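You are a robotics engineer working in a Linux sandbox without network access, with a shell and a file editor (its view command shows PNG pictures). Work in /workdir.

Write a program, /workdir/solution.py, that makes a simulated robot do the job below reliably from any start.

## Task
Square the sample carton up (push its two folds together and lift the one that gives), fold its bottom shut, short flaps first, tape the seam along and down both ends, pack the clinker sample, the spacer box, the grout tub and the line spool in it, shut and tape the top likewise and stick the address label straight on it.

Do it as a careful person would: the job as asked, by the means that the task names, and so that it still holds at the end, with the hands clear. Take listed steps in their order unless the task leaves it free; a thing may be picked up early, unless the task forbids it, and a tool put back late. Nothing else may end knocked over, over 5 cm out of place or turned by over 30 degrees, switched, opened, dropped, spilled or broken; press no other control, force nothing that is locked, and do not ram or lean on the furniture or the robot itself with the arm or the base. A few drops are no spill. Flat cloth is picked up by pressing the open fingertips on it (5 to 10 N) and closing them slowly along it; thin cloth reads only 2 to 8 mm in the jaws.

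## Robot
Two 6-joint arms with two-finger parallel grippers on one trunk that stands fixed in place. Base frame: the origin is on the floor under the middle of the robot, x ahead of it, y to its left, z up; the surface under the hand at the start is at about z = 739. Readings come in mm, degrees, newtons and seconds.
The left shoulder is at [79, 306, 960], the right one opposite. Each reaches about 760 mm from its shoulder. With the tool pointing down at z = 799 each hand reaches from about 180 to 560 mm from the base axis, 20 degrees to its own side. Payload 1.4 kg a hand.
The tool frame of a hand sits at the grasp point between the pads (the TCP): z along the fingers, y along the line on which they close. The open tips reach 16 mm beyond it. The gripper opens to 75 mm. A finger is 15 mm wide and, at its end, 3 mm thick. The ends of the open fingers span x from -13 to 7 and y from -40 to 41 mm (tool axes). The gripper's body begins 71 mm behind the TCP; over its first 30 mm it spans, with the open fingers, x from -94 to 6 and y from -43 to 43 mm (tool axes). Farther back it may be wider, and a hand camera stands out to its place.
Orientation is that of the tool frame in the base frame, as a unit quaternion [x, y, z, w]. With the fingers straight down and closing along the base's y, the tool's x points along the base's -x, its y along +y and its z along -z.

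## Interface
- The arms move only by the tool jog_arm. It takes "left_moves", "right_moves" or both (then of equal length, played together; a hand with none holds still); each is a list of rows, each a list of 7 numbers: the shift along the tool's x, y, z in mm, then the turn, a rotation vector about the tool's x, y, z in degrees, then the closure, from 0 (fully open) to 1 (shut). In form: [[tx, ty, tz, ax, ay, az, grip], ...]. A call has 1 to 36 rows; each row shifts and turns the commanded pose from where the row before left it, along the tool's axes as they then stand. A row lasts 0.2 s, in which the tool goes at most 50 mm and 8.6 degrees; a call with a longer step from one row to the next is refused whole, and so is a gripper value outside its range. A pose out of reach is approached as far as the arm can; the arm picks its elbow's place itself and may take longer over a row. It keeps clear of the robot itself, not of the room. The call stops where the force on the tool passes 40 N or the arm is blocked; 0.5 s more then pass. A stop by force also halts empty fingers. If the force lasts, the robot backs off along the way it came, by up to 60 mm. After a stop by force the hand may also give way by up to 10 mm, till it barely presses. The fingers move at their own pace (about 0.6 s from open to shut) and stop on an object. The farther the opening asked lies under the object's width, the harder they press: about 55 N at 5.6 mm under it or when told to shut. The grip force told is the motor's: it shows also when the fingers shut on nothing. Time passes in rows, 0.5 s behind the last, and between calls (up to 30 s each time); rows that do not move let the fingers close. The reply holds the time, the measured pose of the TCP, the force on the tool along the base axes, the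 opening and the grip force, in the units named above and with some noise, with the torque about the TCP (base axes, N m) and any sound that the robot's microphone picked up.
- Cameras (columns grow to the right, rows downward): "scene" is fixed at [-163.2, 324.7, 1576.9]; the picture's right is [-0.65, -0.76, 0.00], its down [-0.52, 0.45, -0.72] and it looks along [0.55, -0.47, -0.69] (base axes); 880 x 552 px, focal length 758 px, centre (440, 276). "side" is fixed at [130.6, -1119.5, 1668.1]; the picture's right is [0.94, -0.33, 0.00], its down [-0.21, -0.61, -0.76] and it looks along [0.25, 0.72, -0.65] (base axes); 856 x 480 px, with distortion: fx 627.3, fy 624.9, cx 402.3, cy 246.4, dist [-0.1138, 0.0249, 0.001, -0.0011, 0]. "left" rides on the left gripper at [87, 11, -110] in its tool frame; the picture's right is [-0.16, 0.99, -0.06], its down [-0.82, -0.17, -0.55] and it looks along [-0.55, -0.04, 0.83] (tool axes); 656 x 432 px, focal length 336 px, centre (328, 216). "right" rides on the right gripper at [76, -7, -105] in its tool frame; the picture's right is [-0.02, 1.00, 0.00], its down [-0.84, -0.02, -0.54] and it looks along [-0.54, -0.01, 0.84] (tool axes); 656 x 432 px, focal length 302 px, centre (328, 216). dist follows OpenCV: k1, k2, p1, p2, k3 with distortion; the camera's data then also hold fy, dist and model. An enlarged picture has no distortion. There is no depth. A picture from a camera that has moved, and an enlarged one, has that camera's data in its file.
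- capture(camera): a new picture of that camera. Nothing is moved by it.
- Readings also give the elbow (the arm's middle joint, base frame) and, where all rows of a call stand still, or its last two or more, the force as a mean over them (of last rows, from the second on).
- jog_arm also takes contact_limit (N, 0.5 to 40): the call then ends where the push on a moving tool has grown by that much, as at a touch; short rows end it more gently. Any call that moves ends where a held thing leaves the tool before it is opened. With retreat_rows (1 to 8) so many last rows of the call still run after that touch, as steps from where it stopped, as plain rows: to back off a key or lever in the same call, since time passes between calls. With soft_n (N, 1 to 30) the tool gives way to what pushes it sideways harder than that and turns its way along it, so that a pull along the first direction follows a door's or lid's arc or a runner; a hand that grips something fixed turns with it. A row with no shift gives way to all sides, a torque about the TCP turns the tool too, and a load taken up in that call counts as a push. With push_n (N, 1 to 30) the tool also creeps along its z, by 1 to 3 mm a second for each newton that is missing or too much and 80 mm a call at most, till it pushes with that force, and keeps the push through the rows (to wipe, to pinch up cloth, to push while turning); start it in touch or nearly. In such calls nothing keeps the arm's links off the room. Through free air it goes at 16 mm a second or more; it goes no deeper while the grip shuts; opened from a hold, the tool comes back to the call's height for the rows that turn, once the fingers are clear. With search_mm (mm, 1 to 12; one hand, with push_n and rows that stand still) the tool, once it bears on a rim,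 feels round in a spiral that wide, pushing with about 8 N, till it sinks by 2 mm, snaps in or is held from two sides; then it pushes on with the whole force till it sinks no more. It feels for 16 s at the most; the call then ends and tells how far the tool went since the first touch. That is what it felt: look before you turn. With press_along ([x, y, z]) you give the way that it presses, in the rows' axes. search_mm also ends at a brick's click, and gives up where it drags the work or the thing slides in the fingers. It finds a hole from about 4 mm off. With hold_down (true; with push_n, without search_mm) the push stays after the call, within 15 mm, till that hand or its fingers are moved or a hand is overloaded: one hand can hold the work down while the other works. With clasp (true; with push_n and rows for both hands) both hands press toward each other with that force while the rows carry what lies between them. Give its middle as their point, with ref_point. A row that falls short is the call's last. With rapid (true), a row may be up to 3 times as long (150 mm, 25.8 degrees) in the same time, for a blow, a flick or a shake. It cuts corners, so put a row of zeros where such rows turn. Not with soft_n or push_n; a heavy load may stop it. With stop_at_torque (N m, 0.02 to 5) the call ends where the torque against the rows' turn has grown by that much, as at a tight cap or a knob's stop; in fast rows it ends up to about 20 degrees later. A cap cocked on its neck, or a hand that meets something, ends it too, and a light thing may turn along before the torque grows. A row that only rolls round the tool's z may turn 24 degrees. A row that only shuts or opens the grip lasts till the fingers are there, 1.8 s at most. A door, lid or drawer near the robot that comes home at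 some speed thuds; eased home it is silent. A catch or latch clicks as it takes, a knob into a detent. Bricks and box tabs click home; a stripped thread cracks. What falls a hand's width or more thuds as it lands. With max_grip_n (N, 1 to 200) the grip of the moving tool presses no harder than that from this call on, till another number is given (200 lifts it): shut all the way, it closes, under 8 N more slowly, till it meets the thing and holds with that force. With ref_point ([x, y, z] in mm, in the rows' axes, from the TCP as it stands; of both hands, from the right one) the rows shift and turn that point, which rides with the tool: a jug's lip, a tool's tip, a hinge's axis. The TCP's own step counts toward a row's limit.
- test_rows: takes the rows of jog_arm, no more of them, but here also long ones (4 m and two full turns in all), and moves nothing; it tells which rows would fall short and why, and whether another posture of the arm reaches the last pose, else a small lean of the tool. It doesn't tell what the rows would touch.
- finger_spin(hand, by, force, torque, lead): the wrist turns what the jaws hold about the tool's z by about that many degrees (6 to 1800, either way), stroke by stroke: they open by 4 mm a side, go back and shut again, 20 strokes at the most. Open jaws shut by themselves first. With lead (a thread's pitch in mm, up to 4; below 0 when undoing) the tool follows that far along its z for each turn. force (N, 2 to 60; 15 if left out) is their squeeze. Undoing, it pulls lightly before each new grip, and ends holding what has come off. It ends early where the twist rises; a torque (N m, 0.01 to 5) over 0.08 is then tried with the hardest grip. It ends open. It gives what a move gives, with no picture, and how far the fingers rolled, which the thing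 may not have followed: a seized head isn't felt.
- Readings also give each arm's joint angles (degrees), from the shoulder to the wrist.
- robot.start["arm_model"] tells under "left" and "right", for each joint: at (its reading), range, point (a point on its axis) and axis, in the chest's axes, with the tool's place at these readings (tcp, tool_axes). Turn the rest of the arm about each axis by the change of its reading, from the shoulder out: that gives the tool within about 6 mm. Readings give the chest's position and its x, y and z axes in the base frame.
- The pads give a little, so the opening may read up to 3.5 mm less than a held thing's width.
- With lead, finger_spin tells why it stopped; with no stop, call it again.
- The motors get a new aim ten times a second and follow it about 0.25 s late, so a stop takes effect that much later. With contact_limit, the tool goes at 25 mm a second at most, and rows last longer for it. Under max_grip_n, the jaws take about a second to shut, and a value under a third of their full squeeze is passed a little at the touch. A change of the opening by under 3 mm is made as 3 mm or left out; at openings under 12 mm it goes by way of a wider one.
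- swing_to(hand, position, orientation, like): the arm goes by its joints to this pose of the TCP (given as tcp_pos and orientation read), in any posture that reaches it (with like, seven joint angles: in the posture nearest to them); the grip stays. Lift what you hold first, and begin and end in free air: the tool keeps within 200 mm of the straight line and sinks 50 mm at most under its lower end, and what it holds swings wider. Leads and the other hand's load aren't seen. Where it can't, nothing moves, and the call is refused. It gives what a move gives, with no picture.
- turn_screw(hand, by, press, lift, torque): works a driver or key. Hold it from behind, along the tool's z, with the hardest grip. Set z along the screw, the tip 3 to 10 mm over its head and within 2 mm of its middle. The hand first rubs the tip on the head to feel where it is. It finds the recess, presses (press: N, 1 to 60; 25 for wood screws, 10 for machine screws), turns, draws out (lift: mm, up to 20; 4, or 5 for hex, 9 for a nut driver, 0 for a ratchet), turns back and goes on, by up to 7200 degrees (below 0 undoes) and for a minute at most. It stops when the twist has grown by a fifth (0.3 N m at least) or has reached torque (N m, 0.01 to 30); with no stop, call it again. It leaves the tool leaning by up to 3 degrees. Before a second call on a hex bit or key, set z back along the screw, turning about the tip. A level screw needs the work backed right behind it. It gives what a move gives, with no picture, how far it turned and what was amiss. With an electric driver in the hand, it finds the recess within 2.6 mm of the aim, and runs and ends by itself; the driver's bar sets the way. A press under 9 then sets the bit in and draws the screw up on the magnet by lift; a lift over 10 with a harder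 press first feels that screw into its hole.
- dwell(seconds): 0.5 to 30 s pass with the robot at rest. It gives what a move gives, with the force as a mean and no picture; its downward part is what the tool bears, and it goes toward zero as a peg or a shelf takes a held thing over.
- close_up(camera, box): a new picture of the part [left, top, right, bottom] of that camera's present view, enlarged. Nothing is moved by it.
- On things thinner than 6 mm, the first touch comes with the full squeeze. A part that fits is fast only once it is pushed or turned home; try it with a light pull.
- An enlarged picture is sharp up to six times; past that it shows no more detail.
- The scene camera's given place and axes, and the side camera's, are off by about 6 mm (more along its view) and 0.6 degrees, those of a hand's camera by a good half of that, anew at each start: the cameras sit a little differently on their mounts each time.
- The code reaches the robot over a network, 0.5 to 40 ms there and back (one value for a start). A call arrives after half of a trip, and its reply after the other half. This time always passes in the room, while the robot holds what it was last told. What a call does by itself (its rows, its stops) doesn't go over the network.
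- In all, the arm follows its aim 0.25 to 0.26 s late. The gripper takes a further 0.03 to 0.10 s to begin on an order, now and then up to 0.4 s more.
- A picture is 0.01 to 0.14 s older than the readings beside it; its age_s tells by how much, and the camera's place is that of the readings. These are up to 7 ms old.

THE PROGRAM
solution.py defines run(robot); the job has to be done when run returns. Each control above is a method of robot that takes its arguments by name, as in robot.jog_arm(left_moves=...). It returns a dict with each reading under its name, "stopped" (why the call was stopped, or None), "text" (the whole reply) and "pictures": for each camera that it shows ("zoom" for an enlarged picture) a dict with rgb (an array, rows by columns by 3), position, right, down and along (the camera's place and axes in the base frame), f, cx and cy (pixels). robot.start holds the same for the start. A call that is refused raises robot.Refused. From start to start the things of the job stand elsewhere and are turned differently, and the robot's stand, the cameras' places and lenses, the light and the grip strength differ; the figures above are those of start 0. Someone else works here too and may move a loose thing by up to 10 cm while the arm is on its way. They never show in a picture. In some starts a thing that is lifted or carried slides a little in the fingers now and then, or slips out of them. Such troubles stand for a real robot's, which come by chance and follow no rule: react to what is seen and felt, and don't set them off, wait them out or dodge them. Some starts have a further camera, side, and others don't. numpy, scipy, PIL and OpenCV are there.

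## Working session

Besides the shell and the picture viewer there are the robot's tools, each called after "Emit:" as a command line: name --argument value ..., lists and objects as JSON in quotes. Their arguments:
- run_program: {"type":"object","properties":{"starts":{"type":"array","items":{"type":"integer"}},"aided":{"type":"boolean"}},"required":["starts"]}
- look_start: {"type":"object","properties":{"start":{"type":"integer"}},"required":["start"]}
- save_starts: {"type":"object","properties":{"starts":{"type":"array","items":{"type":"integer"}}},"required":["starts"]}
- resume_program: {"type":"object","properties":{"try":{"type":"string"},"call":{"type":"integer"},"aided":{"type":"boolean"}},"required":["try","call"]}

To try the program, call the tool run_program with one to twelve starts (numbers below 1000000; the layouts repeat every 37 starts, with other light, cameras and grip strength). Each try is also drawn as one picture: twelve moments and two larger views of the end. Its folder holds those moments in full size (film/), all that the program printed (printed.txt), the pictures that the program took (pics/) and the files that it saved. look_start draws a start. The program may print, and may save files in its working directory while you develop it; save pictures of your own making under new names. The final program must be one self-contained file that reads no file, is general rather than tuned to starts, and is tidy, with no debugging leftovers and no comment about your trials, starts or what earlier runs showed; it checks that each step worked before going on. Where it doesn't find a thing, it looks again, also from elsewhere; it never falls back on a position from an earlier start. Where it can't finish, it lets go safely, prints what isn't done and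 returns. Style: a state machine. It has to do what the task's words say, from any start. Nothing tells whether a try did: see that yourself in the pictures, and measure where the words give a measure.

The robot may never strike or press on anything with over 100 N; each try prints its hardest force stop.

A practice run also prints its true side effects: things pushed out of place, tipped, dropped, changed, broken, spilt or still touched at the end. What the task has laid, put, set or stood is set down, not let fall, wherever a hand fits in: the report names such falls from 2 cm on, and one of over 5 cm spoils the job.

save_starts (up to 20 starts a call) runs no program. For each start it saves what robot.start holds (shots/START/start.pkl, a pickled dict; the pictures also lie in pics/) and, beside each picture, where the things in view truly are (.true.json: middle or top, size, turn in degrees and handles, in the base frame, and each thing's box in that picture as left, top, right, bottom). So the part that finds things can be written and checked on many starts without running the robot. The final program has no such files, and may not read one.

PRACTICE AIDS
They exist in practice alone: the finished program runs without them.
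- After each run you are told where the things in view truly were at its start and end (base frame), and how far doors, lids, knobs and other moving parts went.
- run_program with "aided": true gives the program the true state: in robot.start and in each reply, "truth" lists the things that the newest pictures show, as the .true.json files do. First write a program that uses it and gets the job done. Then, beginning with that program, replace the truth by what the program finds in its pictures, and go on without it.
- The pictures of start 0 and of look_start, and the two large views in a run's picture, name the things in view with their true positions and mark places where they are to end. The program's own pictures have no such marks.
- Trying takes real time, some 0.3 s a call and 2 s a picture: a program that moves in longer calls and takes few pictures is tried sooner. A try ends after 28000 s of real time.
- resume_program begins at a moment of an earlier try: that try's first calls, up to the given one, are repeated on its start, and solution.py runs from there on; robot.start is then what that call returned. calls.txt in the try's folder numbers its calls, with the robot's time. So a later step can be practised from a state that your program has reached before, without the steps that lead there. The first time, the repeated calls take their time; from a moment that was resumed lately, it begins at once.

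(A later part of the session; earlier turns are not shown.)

```bash
cd /workdir && cat src/a_base.py src/b_arm.py src/d_rig.py
```

```text
import collections
import contextlib
import functools
import itertools
import math

import cv2
import numpy as np
from scipy import ndimage, sparse, spatial
from scipy.spatial.transform import Rotation

X, Y, Z = np.eye(3)
SIDES = ("left", "right")
BENCH_HEIGHT = 739.0
CARTON, GUN, FEEDER = "sample carton", "tape gun", "label feeder"


class Trouble(Exception):
    """A step did not work out."""


def best_of(options, score, enough):
    """The first option that scores well enough, else the best one, with its score."""
    best, top = None, -math.inf
    for option in options:
        value = score(option)
        if value > top:
            best, top = option, value
        if value >= enough:
            break
    return best, top


def choose(options, score, purpose, enough=15.0, least=-3.0):
    best, top = best_of(options, score, enough)
    if top < least:
        raise Trouble(f"there is no room to {purpose}")
    return best


# ---------------------------------------------------------------- geometry

def vec(*values):
    return np.array(values, float)


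def norm(v):
    return float(np.linalg.norm(v))


def unit(v):
    v = np.asarray(v, float)
    return v / np.linalg.norm(v, axis=-1, keepdims=True)


def wrap(angle, period=360.0):
    return (angle + period / 2) % period - period / 2


def sin(angle):
    return math.sin(math.radians(angle))


def cos(angle):
    return math.cos(math.radians(angle))


def atan2(y, x):
    return math.degrees(math.atan2(y, x))


def heading(v):
    return atan2(v[1], v[0])


def rot(turn):
    """Rotation matrix of a rotation vector in degrees."""
    return cv2.Rodrigues(np.radians(np.asarray(turn, float)))[0]


def turn_of(matrix):
    """Rotation vector in degrees of a rotation matrix or pose."""
    return Rotation.from_matrix(matrix[:3, :3]).as_rotvec(degrees=True)


def pose(position=(0, 0, 0), axes=None):
    out = np.eye(4)
    out[:3, 3] = position
    if axes is not None:
        out[:3, :3] = axes[:3, :3]
    return out


def inverse(frame):
    return pose(-frame[:3, :3].T @ frame[:3, 3], frame[:3, :3].T)


def apply(frame, points):
    return np.asarray(points, float) @ frame[:3, :3].T + frame[:3, 3]


def shifted(frame, by):
    """The pose moved along the axes that it is given in."""
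    return pose(frame[:3, 3] + by, frame)


def about(point, turn):
    """The motion that turns by a rotation vector about a point."""
    point, matrix = np.asarray(point, float), rot(turn)
    return pose(point - matrix @ point, matrix)


def axes_zx(z, x):
    """Axes with the given z and with x as near to the given one as can be."""
    z = unit(z)
    y = unit(np.cross(z, x))
    return np.column_stack([np.cross(y, z), y, z])


def blend(a, b, share):
    turn = turn_of(a[:3, :3].T @ b[:3, :3])
    return pose(a[:3, 3] + share * (b[:3, 3] - a[:3, 3]), a[:3, :3] @ rot(share * turn))


def gap(a, b):
    """Distance and angle between two poses."""
    return norm(a[:3, 3] - b[:3, 3]), norm(turn_of(a[:3, :3].T @ b[:3, :3]))


def pointing(yaw, pitch=0.0, roll=0.0):
    """Tool axes: fingers down, then raised by pitch toward the heading yaw, rolled about themselves."""
    return rot(yaw * Z) @ rot(-pitch * Y) @ np.diag([-1.0, 1.0, -1.0]) @ rot(roll * Z)


# ---------------------------------------------------------------- arm model

class Chain:
    """Kinematics of one arm: a turntable, three parallel pitch joints, a wrist yaw and a roll."""

    USED = [0, 1, 3, 4, 5, 6]
    STIFFNESS = vec(78, 75, 75, 9.5, 9.5, 9.5)
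    MASS = vec(0, 1.47, 0.98, 0.47, 0.4, 0.7)

    def __init__(self, model, chest):
        self.base = np.eye(4)
        self.at = np.array(model["at"])[self.USED]
        self.range = np.array(model["range"])[self.USED]
        self.point = np.array(model["point"])[self.USED] + chest
        self.axis = unit(np.array(model["axis"])[self.USED])
        self.tool = pose(np.array(model["tcp"]) + chest,
                         Rotation.from_matrix(np.array(model["tool_axes"]).T).as_matrix())
        upright = vec(0, 0, 90, 90, 90, 0)
        links = self.links(upright)
        self.tool = links[-1] @ self.tool
        self.point = np.array([apply(link, p) for link, p in zip(links, self.point)])
        self.axis = np.array([link[:3, :3] @ a for link, a in zip(links, self.axis)])
        self.at = upright
        self.foot = self.point[0]
        wrist = vec(self.point[5][0], self.foot[1], self.point[4][2])
        self.wrist_in_tool = apply(inverse(self.tool), wrist)
        self.wrist_drop = self.point[3][2] - wrist[2]
        upper, fore = self.point[2] - self.point[1], self.point[3] - self.point[2]
        self.upper, self.fore = norm(upper), norm(fore)
        self.fore_lean = atan2(fore[0], fore[2])
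        self.sense = np.sign([self.axis[0][2], self.axis[4][0], self.axis[5][2]])
        self.centre = np.array([self.foot, self.point[1] + upper / 2, self.point[2] + fore / 2,
                                wrist + vec(30, 0, 15), wrist, apply(self.tool, (-36, 0, -95))])

    def links(self, joints):
        """The motion of each link from the reference posture, for one posture or a stack of them."""
        change = np.radians(np.asarray(joints) - self.at)
        out, total = [], self.base
        for k, (point, axis) in enumerate(zip(self.point, self.axis)):
            twist = np.zeros((4, 4))
            twist[:3, :3] = [[0, -axis[2], axis[1]], [axis[2], 0, -axis[0]], [-axis[1], axis[0], 0]]
            twist[:3, 3] = -twist[:3, :3] @ point
            angle = change[..., k, None, None]
            total = total @ (np.eye(4) + np.sin(angle) * twist + (1 - np.cos(angle)) * (twist @ twist))
            out.append(total)
        return out

    def forward(self, joints):
        return self.links(joints)[-1] @ self.tool

    def skeleton(self, joints):
        """The joints' axes, a point on each and the links' centres of mass."""
        links = np.array(self.links(joints))
        turned = [np.einsum("kij,kj->ki", links[:, :3, :3], v) for v in (self.axis, self.point, self.centre)]
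        return turned[0], turned[1] + links[:, :3, 3], turned[2] + links[:, :3, 3]

    def droop(self, joints):
        """Degrees by which the arm's own weight turns each joint beyond its reading, through flex and play."""
        axes, points, centres = self.skeleton(joints)
        outward = np.triu(np.tile(self.MASS, (6, 1)))
        torques = np.cross(outward @ centres - outward.sum(1, keepdims=True) * points, axes)[:, 2] * 0.00981
        return vec(0, 0.05, 0.05, 0.3, 0.3, 0.3) * torques + vec(0, 0, 0, 0.13, 0.13, 0.13) * np.tanh(torques / 0.05)

    def give(self, joints, point, force):
        """Degrees by which the soft joints stay behind their command while a point of the hand exerts a force."""
        axes, points, _ = self.skeleton(joints)
        return np.degrees(np.cross(axes, point - points) @ force / 1000 / self.STIFFNESS)

    def solve(self, tool):
        """Joint angles for a tool pose, and the degrees left to the nearest limit (below 0: out of reach)."""
        tool = inverse(self.base) @ tool
        wrist = apply(tool, self.wrist_in_tool)
        yaw = heading(wrist - self.foot)
        c, s = cos(yaw), sin(yaw)
        m = np.array([[c, s, 0], [-s, c, 0], [0, 0, 1]]) @ tool[:3, :3] @ self.tool[:3, :3].T
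        side = math.degrees(math.asin(max(-1.0, min(1.0, -m[1, 2]))))
        pitch, roll = atan2(m[0, 2], m[2, 2]), atan2(m[1, 0], m[1, 1])
        out = math.hypot(*(wrist - self.foot)[:2]) - (self.point[1][0] - self.foot[0]) + self.wrist_drop * sin(pitch)
        up = wrist[2] - self.point[1][2] + self.wrist_drop * cos(pitch)
        span = math.hypot(out, up)
        beyond = max(0.0, span - self.upper - self.fore)
        bend = (span ** 2 - self.upper ** 2 - self.fore ** 2) / (2 * self.upper * self.fore)
        bend = math.degrees(math.acos(max(-1.0, min(1.0, bend))))
        shoulder = atan2(out, up) - atan2(self.fore * sin(bend), self.upper + self.fore * cos(bend))
        elbow = bend - self.fore_lean
        joints = self.at + vec(yaw * self.sense[0], shoulder, elbow, pitch - shoulder - elbow,
                               side * self.sense[1], roll * self.sense[2])
        spare = min((joints - self.range[:, 0]).min(), (self.range[:, 1] - joints).min(), bend - 12 - beyond)
        return joints, float(spare)

    def balls(self, joints, hand):
        """The hand's balls (given in the tool frame), the wrist and the arm as balls in the base frame."""
        links = self.links(joints)
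        motor = apply(self.tool, self.wrist_in_tool) + 60 * X
        parts = [(links[5] @ self.tool, hand),
                 (links[3], string_of_balls(motor, self.point[3], 33, 3)),
                 (links[2], string_of_balls(self.point[3], self.point[2] + 60 * Z, 33, 8)),
                 (links[1], string_of_balls(self.point[2], (self.point[1] + self.point[2]) / 2, 45, 3))]
        return np.concatenate([carried(link, balls) for link, balls in parts], axis=-2)


def string_of_balls(start, end, radius, count):
    return np.array([(*p, radius) for p in np.linspace(start, end, count)])


def carried(frame, balls):
    """Balls (x, y, z, radius) moved by a pose or by each of a stack of poses."""
    centres = balls[:, :3] @ np.swapaxes(frame[..., :3, :3], -1, -2) + frame[..., None, :3, 3]
    return np.concatenate([centres, np.broadcast_to(balls[:, 3:], (*centres.shape[:-1], 1))], axis=-1)


@functools.lru_cache(maxsize=None)
def hand_balls(width):
    """Motor, palm and fingers as balls in the tool frame."""
    balls = [(-44, 0, z, 31) for z in (-115, -145, -175)]
    balls += [(x, y, -78, 14) for x in (-80, -44, -8) for y in (-36, 0, 36)]
    for way in (-1, 1):
        for back in (0, 0.25, 0.5, 0.75, 1):
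            radius = 2 + 10 * back
            balls += [(x, way * (width / 2 + radius), 14 - 68 * back, radius)
                      for x in np.linspace(-11 - 71 * back, 7 - radius, 2 + int(2 * back))]
    return np.array(balls, float)


class Block:
    """A box, or a cylinder along its frame's z."""

    def __init__(self, frame, size, colour=None):
        """The size of a box has three numbers, that of a cylinder two."""
        self.frame, self.size, self.colour = frame, size, colour
        self.half = vec(size[0], size[-2], size[-1]) / 2
        self.rounding = self.half[0] if len(size) == 2 else 0.0

    def moved(self, motion):
        return Block(motion @ self.frame, self.size, self.colour)

    def distance(self, points):
        out = np.abs((points - self.frame[:3, 3]) @ self.frame[:3, :3]) - self.half
        x, y, z = out[..., 0] + self.rounding, out[..., 1] + self.rounding, out[..., 2]
        side = np.hypot(np.maximum(x, 0), np.maximum(y, 0)) + np.minimum(np.maximum(x, y), 0) - self.rounding
        return np.hypot(np.maximum(side, 0), np.maximum(z, 0)) + np.minimum(np.maximum(side, z), 0)

    def hides(self, points, eye):
        """Which of the points it hides from the eye."""
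        back = inverse(self.frame)
        eye, half = apply(back, eye), self.half - 0.4
        way = apply(back, points) - eye + 1e-9
        enter, leave = np.sort([(-half - eye) / way, (half - eye) / way], axis=0)
        if self.rounding:
            square, middle = (way[:, :2] ** 2).sum(1), -way[:, :2] @ eye[:2]
            chord = np.sqrt(np.maximum(middle ** 2 - square * (eye[:2] @ eye[:2] - half[0] ** 2), 0))
            enter[:, :2], leave[:, :2] = ((middle - chord) / square)[:, None], ((middle + chord) / square)[:, None]
        return np.maximum(enter.max(1), 0) < np.minimum(leave.min(1), 1)


def trunk(base):
    return [Block(base @ pose((-40, 0, 430)), (400, 1200, 860)),
            *(Block(base @ pose((62, y, 900)), (150, 230)) for y in (-300, 300))]


def block_clearance(balls, blocks):
    return np.min([(block.distance(balls[..., :3]) - balls[..., 3]).min(axis=-1) for block in blocks], axis=0)


def ball_clearance(balls, others):
    a, b = balls[..., :3], others[:, :3]
    square = (a ** 2).sum(-1)[..., None] + (b ** 2).sum(-1) - 2 * a @ b.T
    return (np.sqrt(np.maximum(square, 0)) - balls[..., 3:] - others[:, 3]).min(axis=(-1, -2))


def route(chain, start, goal, clearance, margin):
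    """Postures of a free way between two postures, by up to two stations; None where none is found."""
    lever = vec(7, 7, 6, 4, 3, 2)
    ends = clearance(np.array([start, goal])) - 2

    def length(a, b):
        return np.linalg.norm((a - b) * lever, axis=-1)

    def leg(a, b):
        return np.linspace(a, b, int(length(a, b) / 20) + 2)[1:]

    def free(postures):
        near = [room + margin / 200 * length(postures, end) for room, end in zip(ends, (start, goal))]
        return clearance(postures) >= np.minimum(margin, np.minimum(*near))

    if free(leg(start, goal)).all():
        return leg(start, goal)
    random = np.random.default_rng(0)
    low, high = chain.range[:, 0] + 5, chain.range[:, 1] - 5
    low[2] = 28
    for count in (150, 700):
        stations = start + np.clip(random.uniform(-0.5, 1.5, (count, 1)), 0, 1) * (goal - start)
        stations += (random.normal(0, 20, (count, 6)) - vec(0, 12, 0, 0, 0, 0)) * random.uniform(0.2, 1.5, (count, 1))
        stations = np.clip(stations, low, high)
        stations = stations[free(stations)]
        first = [s for s in stations if free(leg(start, s)).all()]
        last = [s for s in stations if free(leg(s, goal)).all()]
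        pairs = sorted(itertools.product(first, last), key=lambda p: length(start, p[0]) + length(*p) + length(p[1], goal))
        for a, b in pairs[:60] + pairs[60::max(1, len(pairs) // 400)]:
            if free(leg(a, b)).all():
                return np.vstack([leg(start, a), leg(a, b), leg(b, goal)])
    return None


# ---------------------------------------------------------------- motion

Aim = collections.namedtuple("Aim", "tool give")


def as_aim(target):
    return target if isinstance(target, Aim) else Aim(target, np.zeros(6))


def whole(legs):
    return [aim for leg in legs.values() for aim in leg]


class Hand:
    """One arm. Its targets are true tool poses, or aims that also exert a force."""

    FRICTION = vec(0.15, 0.3, 0.22, 0.2, 0.27, 0.25)

    def __init__(self, rig, side, start):
        self.rig, self.side, self.way = rig, side, 1 if side == "left" else -1
        self.model, self.chain = (Chain(start["arm_model"][side], vec(*start["chest position"])) for _ in range(2))
        self.chain.base = pose(-BENCH_HEIGHT * Z)
        self.take(start)
        self.camera = inverse(self.read) @ camera_pose(start["pictures"][side])
        self.mount = np.eye(4)
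        self.jaws = self.width
        self.load, self.weight, self.load_centre = np.zeros((0, 4)), 0.0, np.zeros(3)
        self.start_from_here()

    def take(self, reply):
        self.read = pose(reply[self.side + "_tcp_pos"], Rotation.from_quat(reply[self.side + "_orientation"]).as_matrix())
        self.joints = np.array(reply[self.side + "_joint angles"])[Chain.USED]
        self.force = np.array(reply.get(self.side + "_mean force", reply[self.side + "_wrist_force"]))
        self.width = reply[self.side + "_gripper_width"]

    def start_from_here(self):
        self.command, self.aim, self.lead, self.adrift = self.read, Aim(self.tool, -self.sag(self.tool)), np.zeros(6), True

    def carry(self, balls=(), weight=0.0, centre=(0, 0, 0)):
        """Tell what the hand holds: its balls, its weight and where that acts, in the tool frame."""
        tool, give = self.aim.tool, self.aim.give + self.sag(self.aim.tool)
        self.load, self.weight, self.load_centre = np.reshape(balls, (-1, 4)), weight, centre
        self.aim = Aim(tool, give - self.sag(tool))

    def sag(self, tool):
        return self.pushing(tool, apply(tool, self.load_centre), self.weight * Z).give if self.weight else np.zeros(6)

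    @property
    def other(self):
        return self.rig.right if self is self.rig.left else self.rig.left

    @property
    def tool(self):
        """Where the tool truly is."""
        return self.chain.forward(self.joints + self.chain.droop(self.joints))

    def bearing(self, point):
        """The heading from the arm's foot to a point."""
        return heading(point - apply(self.chain.base, self.chain.foot))

    def shape(self, width=None):
        lens = self.camera[:3, 3] - 7 * self.camera[:3, 2]
        width = max(self.width, self.jaws) if width is None else width
        return np.vstack([[(*lens, 17)], string_of_balls(lens, vec(5, 0, -115), 6, 4)[1:], hand_balls(round(width)), self.load])

    def body(self):
        return self.chain.balls(self.joints, self.shape())

    def pushing(self, tool, point, force):
        return Aim(tool, self.chain.give(self.chain.solve(tool)[0], point, force))

    def lag(self, spot, way):
        """How far a spot of the hand stays behind its aim along a way, and the force that would take it there."""
        point = apply(self.aim.tool, spot)
        distance = (point - apply(self.tool, spot)) @ way
        return distance, distance / (1000 * np.radians(self.pushing(self.aim.tool, point, way).give) ** 2 @ Chain.STIFFNESS)

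    def readings_for(self, tool):
        joints, spare = self.chain.solve(tool)
        if spare < -8:
            raise Trouble(f"the {self.side} hand cannot reach {tool[:3, 3].round()}")
        return joints - self.chain.droop(joints)

    def command_for(self, joints, aim):
        low, high = self.model.range.T
        joints = joints + aim.give + self.sag(aim.tool)
        return self.model.forward(np.clip(joints, np.maximum(low + 1, vec(-180, -180, 22, -180, 0, -180)), high - 1))

    def rows_to(self, aim, count):
        """Rows (command, aim, lead) to an aim; each joint is led on by as much as its friction holds it back."""
        start, out = self.aim, []
        before = self.readings_for(start.tool)
        for share in np.linspace(0, 1, count + 1)[1:]:
            self.aim = Aim(blend(start.tool, aim.tool, share), start.give + share * (aim.give - start.give))
            joints = self.readings_for(self.aim.tool)
            self.lead = np.clip(self.lead + joints - before,
                                np.minimum(self.lead, -self.FRICTION), np.maximum(self.lead, self.FRICTION))
            out.append((self.command_for(joints + self.lead, self.aim), self.aim, self.lead))
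            before = joints
        return out

    def steps(self, commands):
        """The robot's rows that lead through these commands."""
        steps = [inverse(a) @ b for a, b in zip([self.command, *commands], commands)]
        return [np.round([*step[:3, 3], *turn_of(step), np.clip(1 - self.jaws / 75, 0, 1)], 7).tolist() for step in steps]

    def move(self, *targets, **how):
        return self.rig.move({self: targets}, **how)

    def settle(self):
        """In free air, take out the error that friction has left."""
        for gain in (1.0, 0.8):
            if gap(self.tool, self.aim.tool)[0] < 1.8:
                break
            self.lead = self.lead + gain * np.clip(self.readings_for(self.aim.tool) - self.joints, -1, 1)
            self.move(self.aim, hold=1)

    def grip(self, width, force=200.0, hold=1):
        self.jaws = width
        return self.move(self.aim, hold=hold, max_grip_n=force)

    def clearance(self, joints, blocks=None, width=None):
        """Room around the arm in one posture or a stack of them."""
        balls = self.chain.balls(joints, self.shape(width))
        return np.minimum(block_clearance(balls, self.rig.obstacles() if blocks is None else blocks),
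                          block_clearance(balls[..., :-3, :], trunk(self.chain.base)) - 15)

    def margin(self, targets, blocks=None, width=None):
        """How well the arm can take all these poses: its least room in mm, a degree to a joint's end counting as 3."""
        postures, least = [], math.inf
        for target in targets:
            joints, spare = self.chain.solve(as_aim(target).tool)
            if spare < 0:
                return spare - 100
            postures.append(joints)
            least = min(least, 3 * spare)
        return min(least, self.clearance(np.array(postures), blocks, width).min())

    def choose(self, ways, purpose, width=0, beside=()):
        """The first way (name of a leg: its targets) of working on the carton that the arm can take well.

        Beside are targets that the other hand has to go through while this one presses.
        """
        blocks = self.rig.obstacles("backdrop", CARTON)

        def score(legs):
            margin = self.margin(whole(legs), blocks, width)
            if beside and margin > -3:
                margin = min(margin, ball_clearance(self.sweep(legs["press"], width), self.other.sweep(beside)))
            if beside and margin > -3 and self.rig.arms_meet(self, legs["press"][-1:], beside):
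                margin = -math.inf
            return margin

        return choose(ways, score, purpose)

    def sweep(self, targets, width=None):
        """The balls that the arm fills at all of these targets."""
        return np.vstack(self.chain.balls([self.chain.solve(as_aim(target).tool)[0] for target in targets], self.shape(width)))

    def free_room(self, joints):
        return np.minimum(self.clearance(joints), ball_clearance(self.chain.balls(joints, self.shape()), self.other.body()))

    def travel(self, target, jaws=None, step=35.0):
        """Go to a pose round all known obstacles."""
        tool = as_aim(target).tool
        if jaws is not None:
            self.jaws = jaws
        for margin in (30, 12):
            way = route(self.chain, self.chain.solve(self.aim.tool)[0], self.chain.solve(tool)[0], self.free_room, margin)
            if way is not None:
                break
        else:
            raise Trouble(f"the {self.side} hand finds no free way to {tool[:3, 3].round()}")
        self.lead = np.clip(self.lead, -self.FRICTION, self.FRICTION)
        self.move(*self.chain.forward(way[:-1]), tool, step=step)
        if self.adrift:
            self.adrift = False
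            self.rig.call("swing_to", hand=self.side, position=self.command[:3, 3].tolist(),
                          orientation=Rotation.from_matrix(self.command[:3, :3]).as_quat().tolist(),
                          like=np.insert(self.joints, 2, 0).tolist())

    def reach(self, targets, jaws):
        """Travel to the first target and go on straight, coming to rest exactly on the last."""
        self.travel(targets[0], jaws)
        self.move(*targets[1:], step=12)
        self.settle()

    def leave(self, targets, step=12):
        """Draw back from the carton, and make sure that it does not come along."""
        self.move(*targets, step=step, hold=1)
        if gap(self.tool, self.aim.tool)[0] > 14:
            raise Trouble(f"the {self.side} hand is caught")

    def back_off(self):
        """Stop pressing, let go of a flap and draw back into free air."""
        self.move(self.tool, step=10)
        if self.jaws == 0 and self.width > 1.2 and not len(self.load):
            self.grip(24, hold=2)
        ways = [shifted(self.aim.tool, up * Z - back * self.aim.tool[:3, 2])
                for back, up in ((60, 20), (45, 45), (0, 70), (60, 0), (25, 10), (0, 25))]
        if self.clearance(self.joints) < 25:
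            self.move(choose(ways, lambda way: self.margin([way]), "draw back", least=-60), step=10)


class Rig:
    """Both arms, the cameras and the things (name: blocks) that the arms have to keep off."""

    def __init__(self, robot):
        self.robot = robot
        self.left, self.right = self.hands = [Hand(self, side, robot.start) for side in SIDES]
        self.fixed = {name: View(name, picture, shifted(camera_pose(picture), -BENCH_HEIGHT * Z), [])
                      for name, picture in robot.start["pictures"].items() if name not in SIDES}
        self.things = {}

    def obstacles(self, *but):
        return [block for name, blocks in self.things.items() if name not in but for block in blocks]

    def call(self, control, **arguments):
        try:
            reply = getattr(self.robot, control)(**arguments)
        except self.robot.Refused as refusal:
            raise Trouble(f"{control} was refused: {refusal}") from None
        for hand in self.hands:
            if hand.side + "_tcp_pos" in reply:
                hand.take(reply)
        return reply

    def move(self, paths, step=35.0, turn=7.0, hold=0, **options):
        """Lead one hand or both (hand: targets) straight from target to target, in step; tell what was heard."""
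        before = {hand: (hand.aim, hand.lead) for hand in paths}
        rows = {hand: [] for hand in paths}
        try:
            for targets in zip(*paths.values()):
                aims = dict(zip(paths, map(as_aim, targets)))
                gaps = [gap(*(hand.command_for(hand.readings_for(a.tool), a) for a in (hand.aim, aim)))
                        for hand, aim in aims.items()]
                count = max(1, *(math.ceil(max(way / step, angle / turn)) for way, angle in gaps))
                for hand, aim in aims.items():
                    rows[hand] += hand.rows_to(aim, count)
        finally:
            for hand in paths:
                hand.aim, hand.lead = before[hand]
        rows = {hand: part + part[-1:] * hold for hand, part in rows.items()}
        return "".join(self.jog({hand: part[first:first + 36] for hand, part in rows.items()}, options)
                       for first in range(0, len(rows[hand]), 36))

    def arms_meet(self, hand, first, then):
        """Whether the arms would meet if a hand went through some targets and the other one then through its own."""
        paths = {hand: first + first[-1:] * len(then), hand.other: [hand.other.aim] * len(first) + then}
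        moves = {hand.side + "_moves": hand.steps([hand.command_for(hand.readings_for(aim.tool), aim) for aim in path])
                 for hand, path in paths.items()}
        return "other arm" in self.call("test_rows", **moves)["text"]

    def jog(self, rows, options):
        moves = {hand.side + "_moves": hand.steps([row[0] for row in part]) for hand, part in rows.items()}
        verdict = self.call("test_rows", **moves)["text"]
        if "fall short" in verdict:
            raise Trouble(verdict)
        reply = self.call("jog_arm", **moves, **options)
        stop = reply["stopped"] or next((key for key in reply if "out of reach" in key), None)
        for hand, part in rows.items():
            hand.command, hand.aim, hand.lead = part[-1]
            if stop:
                hand.start_from_here()
        if stop:
            raise Trouble(stop)
        return str(reply.get("heard", ""))

    def view_of(self, camera, picture):
        if camera in SIDES:
            hand = self.hands[SIDES.index(camera)]
            correction = hand.tool @ hand.mount @ inverse(hand.model.forward(hand.joints))
        else:
            correction = self.fixed[camera].frame @ inverse(self.fixed[camera].told)
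        return View(camera, picture, correction @ camera_pose(picture), [hand.body() for hand in self.hands])

    def see(self, camera):
        return self.view_of(camera, self.call("capture", camera=camera)["pictures"][camera])

    def close_ups(self, centre, radius):
        """Enlarged pictures of a ball of space from the fixed cameras."""
        views = []
        for camera, whole in self.fixed.items():
            middle, reach, size = whole.project(centre), radius / whole.scale(centre), whole.rgb.shape[1::-1]
            box = np.clip([middle - reach, middle + reach], 0, size).astype(int)
            if (box[1] - box[0]).min() > max(16, 0.6 * reach):
                reply = self.call("close_up", camera=camera, box=box.ravel().tolist())
                views.append(self.view_of(camera, reply["pictures"]["zoom"]))
        return views
```

```bash
cd /workdir && cat src/h_poses.py src/i_scene.py
```

```text
# ---------------------------------------------------------------- ways of the hands

TIP = vec(-3, 0, 16)
TOP, END = 54.5, 114.0


def touching(hand, point, axes, force=(0, 0, 0), spot=TIP):
    """The aim that puts a spot of the hand on a point and exerts a force there."""
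    tool = pose(point - axes[:3, :3] @ spot, axes)
    return hand.pushing(tool, point, np.asarray(force, float)) if any(force) else as_aim(tool)


def on(hand, frame, point, axes, down=0.0, spot=TIP):
    """The same with the point and the axes given in a frame, pressing downward."""
    return touching(hand, apply(frame, point), frame[:3, :3] @ axes, -down * Z, spot)


def on_flap(box, across, y, aside, roll, droop=0, out=0):
    """The tool's pose on the back flap while that is in line with its wall."""
    return box @ pose(80 * across + vec(2, y, 110 + out), rot(droop * Y) @ pointing(-90, aside, roll))


def raising(lying, upright, y, aside, roll, droop, lean):
    """The way of a hand that takes a lying carton by its upper flap, rolls it upright and leaves it.

    The fingers start drooping against the flap and end leaning outward; the flap bends to suit.
    """
    foot = vec(-84, 0, -upright.frame[2, 3])
    path = [on_flap(lying.frame, lying.across, y, aside, roll, droop, 50 - droop / 2)]
    for angle in range(0, 91, 10):
        frame = blend(lying.frame @ about(foot, 90 * Y), upright.frame, min(1, angle / 60)) @ about(foot, (angle - 90) * Y)
        tool = on_flap(frame, lying.across, y, aside, roll, max(0, droop - angle) + min(0, 90 - angle - lean))
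        path.append(shifted(tool, 6 * (0 < angle < 90) * Z))
    return path + [on_flap(upright.frame, upright.across, y, aside, roll, -lean - 8, 52)]


def clasping(hand, box, point, lean, force=0, back=0, pull=0):
    """The aim at which the open hand sits astride a front corner, its outer finger pressing on a point of the end wall."""
    axes = rot(-lean * Y) @ pointing(-90 * hand.way, 27, -90 * hand.way)
    return touching(hand, apply(box, point + back * rot(-lean * Y)[:, 2]), box[:3, :3] @ axes,
                    force * (0.1 * Z - hand.way * box[:3, 1]) + pull, TIP + 37.5 * hand.way * np.sign(axes[1, 1]) * Y)


def sliding(hand, start, goal, lean, drag):
    """A hand's legs in sliding the clasped carton from one frame to another."""
    def at(box, force=0, out=0, back=0, pull=0):
        return clasping(hand, box, vec(-66, hand.way * (END + out), 25), lean, force, back, pull)

    way = (at(goal).tool - at(start).tool)[:3, 3]
    return {"reach": [at(start, 0, 25, 30), at(start, 0, 12)],
            "slide": [at(start), *(at(blend(start, goal, share), 6, pull=drag * way / max(norm(way), 8)) for share in (0, 0.5, 1))],
            "leave": [at(goal), at(goal, 0, 15), at(goal, 0, 25, 45)]}


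def tipping(hand, box, height, first, last):
    """A hand's legs in rolling the clasped carton over its far edge, leaning first by one angle and at last by another."""
    def at(angle, force=0, out=0, back=0):
        slide = np.interp(angle, (0, 40, 70, 90), (0, 117 + 0.8 * height, 117 + 0.8 * height, 210))
        point = apply(about((84, 0, -130.5), angle * Y), (-66, hand.way * (END + out), height)) - slide * X
        return clasping(hand, box, point, max(first - angle, last), force, back)

    return {"reach": [at(0, 0, 25, 30), at(0, 0, 12)], "clasp": [at(0), at(0, 6)],
            "roll": [at(angle, 6) for angle in range(10, 91, 10)], "leave": [at(90), at(90, 0, 15), at(90, 0, 25, 45)]}


UNPINCHING = ((67, 46, 14), (74, 28, 22), (82, 10, 30), (90, 0, 34))  # the flap's angle, the hand's tilt, the jaws' width


def short_fold(hand, box, way, start, pitch):
    """The legs of folding a short flap (way: 1 left, -1 right): pinched at first, then pressed by the outer finger."""
    def at(angle, tilt, width=34, down=0, reach=60):
        point = apply(pose((0, 112 * way, 46.5), rot(angle * way * X)), (-25, 2 * way * (width > 0), reach))
        return on(hand, box, point, rot(tilt * way * X) @ pointing(0, pitch), down, TIP + way * width / 2 * Y)

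    return {"reach": [at(start, start, 0, reach=110), at(start, start, 0)],
            "fold": [at(angle, angle, 0, 3) for angle in np.linspace(start, 60, 5)[1:]],
            "open": [at(*stage, 5) for stage in UNPINCHING],
            "press": [at(100, 0, down=6), at(113, 0, down=6)],
            "leave": [at(90, 0), at(66, 0), at(30, 0, reach=115)]}


def long_fold(hand, box, way, start, pitch):
    """The legs of folding a long flap (way: 1 back, -1 front), pinched at its left corner.

    The hand leaves still pressing down, so that the lower finger's rough side stays off the flap.
    """
    def at(angle, down=0, out=0, width=4):
        axes = pointing(-90, pitch)
        return on(hand, box @ pose((80 * way, 0, 50.5), rot(-angle * way * Y)), vec(way * width / 2, 76, 53) - out * axes[:, 2], axes, down)

    angles = np.linspace(start, 76, 8)
    return {"reach": [at(start, 0, 62), at(start)], "begin": [at(angle, 4) for angle in angles[:4]],
            "fold": [at(angle, 5) for angle in angles[4:]], "open": [at(76, 5, 0, 24)],
            "leave": [at(77, 4, 18, 24), at(77, 0, 40, 24), at(76, 0, 64, 24)]}


def ironing(hand, box, lean):
    """The legs of keeping both short flaps down with the fingers' slanted backs."""
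    def at(y, height, down=0):
        axes = rot(-max(lean, lean - 11 + 0.16 * height - 0.17 * y) * Y) @ pointing(90, 33, 180)
        return on(hand, box, (-8, y, 50.5 + height), axes, down, vec(-53, 0, -22))

    return {"reach": [at(-50, 115), at(0, 25), at(0, -5, 5)], "leave": [at(0, 20), at(-50, 60), at(-90, 110)]}


def keeping(hand, box, lean):
    """The legs of keeping the long flaps down at their right ends: first the back one, then both with a finger on each."""
    def at(x, height, down=0):
        axes = rot(-(lean + 0.3 * max(0, height - 20)) * Y) @ pointing(90, 15, 180)
        return on(hand, box, (x, -76, TOP + height), axes, down, TIP - 10 * X)

    x = max(24, 15 + lean)
    return {"reach": [at(x, 45), at(x, 20 - x / 4), at(x, 20 - x / 4, 5)], "back": [at(x, 0, 12)], "lift": [at(x, 6), at(x, 42)],
            "spread": [at(0, 42)], "both": [at(0, 20), at(0, 18, 6)], "shut": [at(0, 4, 18)]}


def forking(hand, box, pitch):
    """The legs of holding both long flaps shut from the left."""
    def at(y, height, down=0):
        return on(hand, box, (0, y, TOP + height), pointing(-90, pitch + (y - 60) / 4), down, TIP + 10 * X)

    return {"reach": [at(130, 45), at(60, 25)], "press": [at(60, 0, down) for down in (3, 11, 19)],
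            "leave": [at(60, 0), at(66, 15), at(130, 45)]}


def pressing(hand, box, spot, axes, force):
    """The legs of pressing the shut fingers on a spot of the carton's top."""
    def at(height, down=0):
        return on(hand, box, (*spot, TOP + height), axes, down, TIP - np.clip(100 * axes[2], (-10, -3, 0), (10, 3, 0)))

    return {"reach": [at(30), at(8)], "press": [at(0, down) for down in np.linspace(0, force, 4)], "leave": [at(0), at(30)]}


def taping(hand, box, grip, drag=0.4):
    """The legs of rolling the gun up the right wall, along the seam and down the left wall, and of tipping its blade in."""
    def at(y, z, facing, lean, force=0, off=0, pull=drag):
        normal, ahead = vec(0, sin(facing), cos(facing)), vec(0, cos(facing), -sin(facing))
        gun = box @ pose(vec(0, y, z) + (12 + off) * normal, rot(-lean * X) @ axes_zx(-X, -Z)) @ pose(-ROLLER)
        return hand.pushing(gun @ shifted(grip, -29 * Z), apply(gun, ROLLER), box[:3, :3] @ (pull * (force > 0) * ahead - force * normal))

    return {"reach": [at(-END, 45, -90, -28, off=50), at(-END, 0, -90, -30, off=12)],
            "stick": [at(-END, 0, -90, -30), at(-END, 0, -90, -30, 5.5, pull=0)],
            "begin": [at(-END, 30, -90, -30, 5), *(at(-END, TOP, facing, 6 + 0.4 * facing, 2) for facing in (-90, -60, -30, 0)),
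                      at(-100, TOP, 0, 6, 6), at(-20, TOP, 0, 0, 6)],
            "along": [at(60, TOP, 0, 40, 6), at(100, TOP, 0, 59, 5)],
            "edge": [at(END + 11, TOP, 0, 59, 1.5)],
            "end": [at(END, 45, 90, 59, 1), at(END, 36, 90, 59, 3.5), at(END, 2, 90, 55, 3.5)],
            "cut": [at(END, z, 90, lean, 3.5, max(0, 42 - lean) / 2)
                    for z, lean in ((-6, 48), (-12, 41), (-16, 37), (-8, 35), (-2, 32), (4, 29), (12, 27))],
            "leave": [at(END, -2, 90, 40, off=24), at(END, 110, 90, 30, off=24), at(-60, TOP, 0, 0, off=50)]}


def peeling(hand, place, pitch, twist):
    """The legs of taking the label by its free end and peeling it off the feeder; twist turns the tool against the label."""
    def at(x, z):
        return on(hand, placed(*place, 75), (x, 0, z), pointing(0, pitch) @ twist)

    return {"reach": [at(-88, 22), at(-70, 8), at(-44, 0)], "peel": [at(-42, 15), at(-35, 40), at(-20, 70), at(-10, 100), at(-10, 140)]}


def laying(hand, box, x, pitch, twist):
    """The legs of laying the label beside the seam, far end first, and of drawing the fingers out from under it."""
    def at(y, height):
        return on(hand, box, (x, y, TOP + height), pointing(-90, pitch) @ twist)

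    return {"reach": [at(44, 100)], "lay": [at(44 - height ** 2 / 220, height) for height in (55, 40, 25, 12, 5)],
            "open": [at(44, 9)], "leave": [at(100, 9), at(150, 45)]}


# ---------------------------------------------------------------- the scene

LINE_OF_SIGHT = unit((-0.3, 0, 0.95))


class Scene:
    """Where the things are, as last seen, and the ways to look at them."""

    def __init__(self, rig):
        self.rig, self.places, self.views = rig, {}, []
        self.carton = self.edge = None

    def note(self, name, place, floor=0.0):
        self.places[name] = vec(*place)
        self.rig.things[name] = [block.moved(pose(floor * Z)) for block in KINDS[name].shape(*place)]
        if name == CARTON:
            self.carton = Carton(*place, True, False, 2)

    def note_carton(self, carton):
        self.carton, self.rig.things[CARTON] = carton, carton.blocks()

    def survey(self):
        """Look over the bench from many sides, calibrate on these views and find the bench in them."""
        rig, views, postures = self.rig, [], []
        rig.things = {"unseen": [Block(pose((600, 0, -39)), (900, 2000, 340)), Block(pose((820, 0, 111)), (400, 2000, 500))]}
        rig.right.travel(rig.right.chain.forward(vec(*SURVEY["right"][-1])), 0)
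        for hand in rig.hands:
            for joints in SURVEY[hand.side]:
                hand.travel(hand.chain.forward(vec(*joints)), 0)
                hand.move(hand.aim)
                views.append(rig.see(hand.side))
                postures.append([rig.left.joints, rig.right.joints])
        for y in (130, -200, -530):
            views += rig.close_ups(vec(480, y, 0), 270)
        calibrate(rig, views, postures + postures[-1:] * (len(views) - len(postures)))
        self.edge = placed(*scan(bench_edge, (), np.arange(-14, 14, 0.5), views,
                                 lambda grid: (abs(grid[..., 1] + 200) < 3) & (grid[..., 0] < 430))[0])
        self.note_bench()
        return views

    def note_bench(self):
        """The bench counts as a little lower than it is; a slanted wall stands for all that is at its back."""
        backdrop = self.edge @ pose((400, 0, 0), rot(35 * Y)) @ pose((100, 0, 150))
        self.rig.things = {"bench": [Block(self.edge @ pose((400, 0, -60)), (800, 2000, 100))],
                           "backdrop": [Block(backdrop, (200, 2000, 400))]}

    def clear_of(self, points, *but):
        """How far each point is from the nearest known thing on the bench."""
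        blocks = self.rig.obstacles("bench", "backdrop", *but)
        return np.min([np.full(points.shape[:-1], 999.0), *(block.distance(points) for block in blocks)], axis=0)

    def find(self, name, views, radius=math.inf, least=0.35):
        """Look for a thing in these views within a radius of its last place; tell whether it was found."""
        kind, last = KINDS[name], self.places.get(name)
        sizes = kind.sizes if last is None else last[3:]
        spread = [4, 4, 0.7 * np.ptp(kind.yaws[:2]), *(0.06 * (last is None) * size for size in sizes)]
        others = self.rig.obstacles("bench", "backdrop", name)

        def allowed(grid):
            coarse = self.clear_of(grid[::4, ::4] + 15 * Z, name) > 5
            near = True if last is None else np.linalg.norm(grid[..., :2] - last[:2], axis=-1) < radius
            return cv2.resize(np.uint8(coarse), grid.shape[1::-1]) * near * (apply(inverse(self.edge), grid)[..., 0] > 0)

        def fitted(guess):
            middle = vec(*guess[:2], 20)
            nearest = sorted((view for view in views if view.frames(middle)), key=lambda view: view.scale(middle))
            return fit(kind.shape, [*guess, *sizes], spread, nearest[:6], others)

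        def fits():
            if last is not None:
                yield fitted(last[:3])
            yield from map(fitted, scan(kind.shape, sizes, kind.yaws, views, allowed))

        best, quality = best_of(fits(), lambda result: result[1], math.inf if last is None else 0.45)
        self.quality = quality
        if quality > least:
            self.note(name, best[0])
        return quality > least

    def review(self, names):
        """Note which of these things new pictures plainly show elsewhere; tell whether there are any."""
        views, moved = self.glance(vec(450, -170, 20), 400), False
        for name in names:
            last, carton = self.places[name], self.carton
            if self.find(name, views, 130, 0.42) and norm(self.places[name][:2] - last[:2]) > 9:
                moved = True
            else:
                self.note(name, last)
                self.carton = carton
        return moved

    def viewpoint(self, hand, point, distance, turn=0):
        """A free pose from which the hand's camera looks at a point."""
        bearing = hand.bearing(point) + turn
        poses = (pose(point, pointing(bearing + aside, pitch)) @ pose(-hand.camera[:3, 3] - far * distance * LINE_OF_SIGHT)
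                 for far in (1, 1.3, 0.85) for aside in (0, -25, 25, -50, 50) for pitch in (15, 30, 0, 45))
        return choose(poses, lambda tool: min(hand.margin([tool]), ball_clearance(hand.sweep([tool]), hand.other.body())),
                      "look at the work", enough=30, least=10)

    def look(self, hand, point, distance=330, turn=0):
        hand.travel(self.viewpoint(hand, point, distance, turn))
        hand.move(hand.aim)
        return self.rig.see(hand.side)

    def locate(self, name, hand):
        """Find a thing again, first from where the hand is and then from elsewhere; tell how far it has moved."""
        last = self.places.get(name, vec(460, 300 * hand.way - 100))
        middle = vec(*last[:2], 20)
        views = [self.rig.see(hand.side), *self.rig.close_ups(middle, 250)]
        for turn, radius in ((0, 130), (35, 160), (-35, 250), (None, math.inf)):
            if self.find(name, views, radius):
                return norm(self.places[name][:2] - last[:2])
            if turn is not None:
                views.append(self.look(hand, middle, 380, turn))
        raise Trouble(f"the {name} is not to be seen")

    def glance(self, centre, radius):
        """New pictures from where the hands are and from the fixed cameras."""
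        return [*(self.rig.see(side) for side in SIDES), *self.rig.close_ups(centre, radius)]

    def track(self, shift=6.0, turn=2.5, corner=0.0, flaps=0.0, unknown=(), rivals=()):
        """Correct the carton's state by new pictures and tell whether it was found.

        The numbers tell how unsure each part of the state is; unknown flaps may stand at any angle;
        rivals are quite other states that it may be in.
        """
        self.views = self.glance(self.carton.frame[:3, 3], 260)
        spread = vec(shift, shift, turn, corner, flaps, flaps, flaps, flaps)
        cartons = [self.carton, *rivals]
        carton, quality = self.best_fit(cartons, spread)
        if quality < 0.38:
            offsets = itertools.product(range(-120, 121, 48), range(-120, 121, 48), (0, -20, 20))
            starts = (start.moved(start.place + offset) for offset, start in itertools.product(offsets, cartons))
            carton, quality = self.best_fit([carton, self.best_fit(starts, (16, 16, 8, 0, 0, 0, 0, 0))[0]], spread)
        self.quality = quality
        if quality > 0.28:
            self.note_carton(carton)
            for k in unknown:
                self.expect({k: self.flap_angle(k)})
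        return quality > 0.28

    def best_fit(self, cartons, spread):
        """Of some guesses at the carton, the one that can be fitted best to the last views, fitted, and how well."""
        others = self.rig.obstacles("bench", "backdrop", CARTON)

        def fitted(old):
            def carton_at(x, y, yaw, corner, *flaps):
                return Carton(x, y, yaw, old.lying, old.sealed, corner, flaps)

            state, quality = fit(lambda *state: carton_at(*state).blocks(), (*old.place, old.corner, *old.flaps), spread, self.views, others)
            return carton_at(*state), quality

        return max(map(fitted, cartons), key=lambda result: result[1])

    def flap_angle(self, k, benefit=0.08):
        """The angle at which a flap shows best; the expected one has the benefit of the doubt."""
        others = self.carton.blocks()
        del others[k]
        fits = (fit(lambda angle: [self.carton.flap(k, angle)], [start], [2], self.views, others) for start in range(0, 91, 6))
        return max((quality + benefit * (abs(angle - self.carton.flaps[k]) < 12), angle) for (angle,), quality in fits)[1]

    def contrast(self, spot, aside):
        """How much a spot of the carton stands out from the card on both sides of it in the last views; None if unseen."""
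        points = apply(self.carton.frame, spot + (vec(-aside, 0, aside)[:, None] + np.arange(-6, 7, 3))[..., None] * X)
        colours = [contrasts(view.colours(points)).mean(1) for view in self.views
                   if in_sight(view, points.reshape(-1, 3), self.rig.obstacles("bench", "backdrop")).all()]
        return max((min(norm(middle - one), norm(middle - other)) for one, middle, other in colours), default=None)

    def tape_shows(self):
        """Whether the last views show tape along the seam, and whether on the end walls, as far as these are in sight."""
        top, ends = ([value > 0.075 for value in (self.contrast(spot, 45) for spot in spots) if value is not None]
                     for spots in ([(0, y, TOP + 2) for y in range(-90, 91, 30)], [(0, y, 33) for y in (-END - 3, END + 3)]))
        return 2 * sum(top) > len(top), all(ends)

    def read_flaps(self):
        """Take the angles of all flaps from the last views; what lies under a folded flap or under tape is shut."""
        self.expect(dict.fromkeys(range(4), 90))
        if not self.tape_shows()[0]:
            self.expect({k: self.flap_angle(k, 0) for k in (FRONT, BACK)})
        if self.carton.flaps[2:].max() < 22:
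            self.expect({k: self.flap_angle(k, 0) for k in (LEFT, RIGHT)})

    def expect(self, angles):
        """Take some flaps (number: angle) to stand otherwise."""
        old = self.carton
        self.note_carton(Carton(*old.place, old.lying, old.sealed, old.corner, [angles.get(*flap) for flap in enumerate(old.flaps)]))
```

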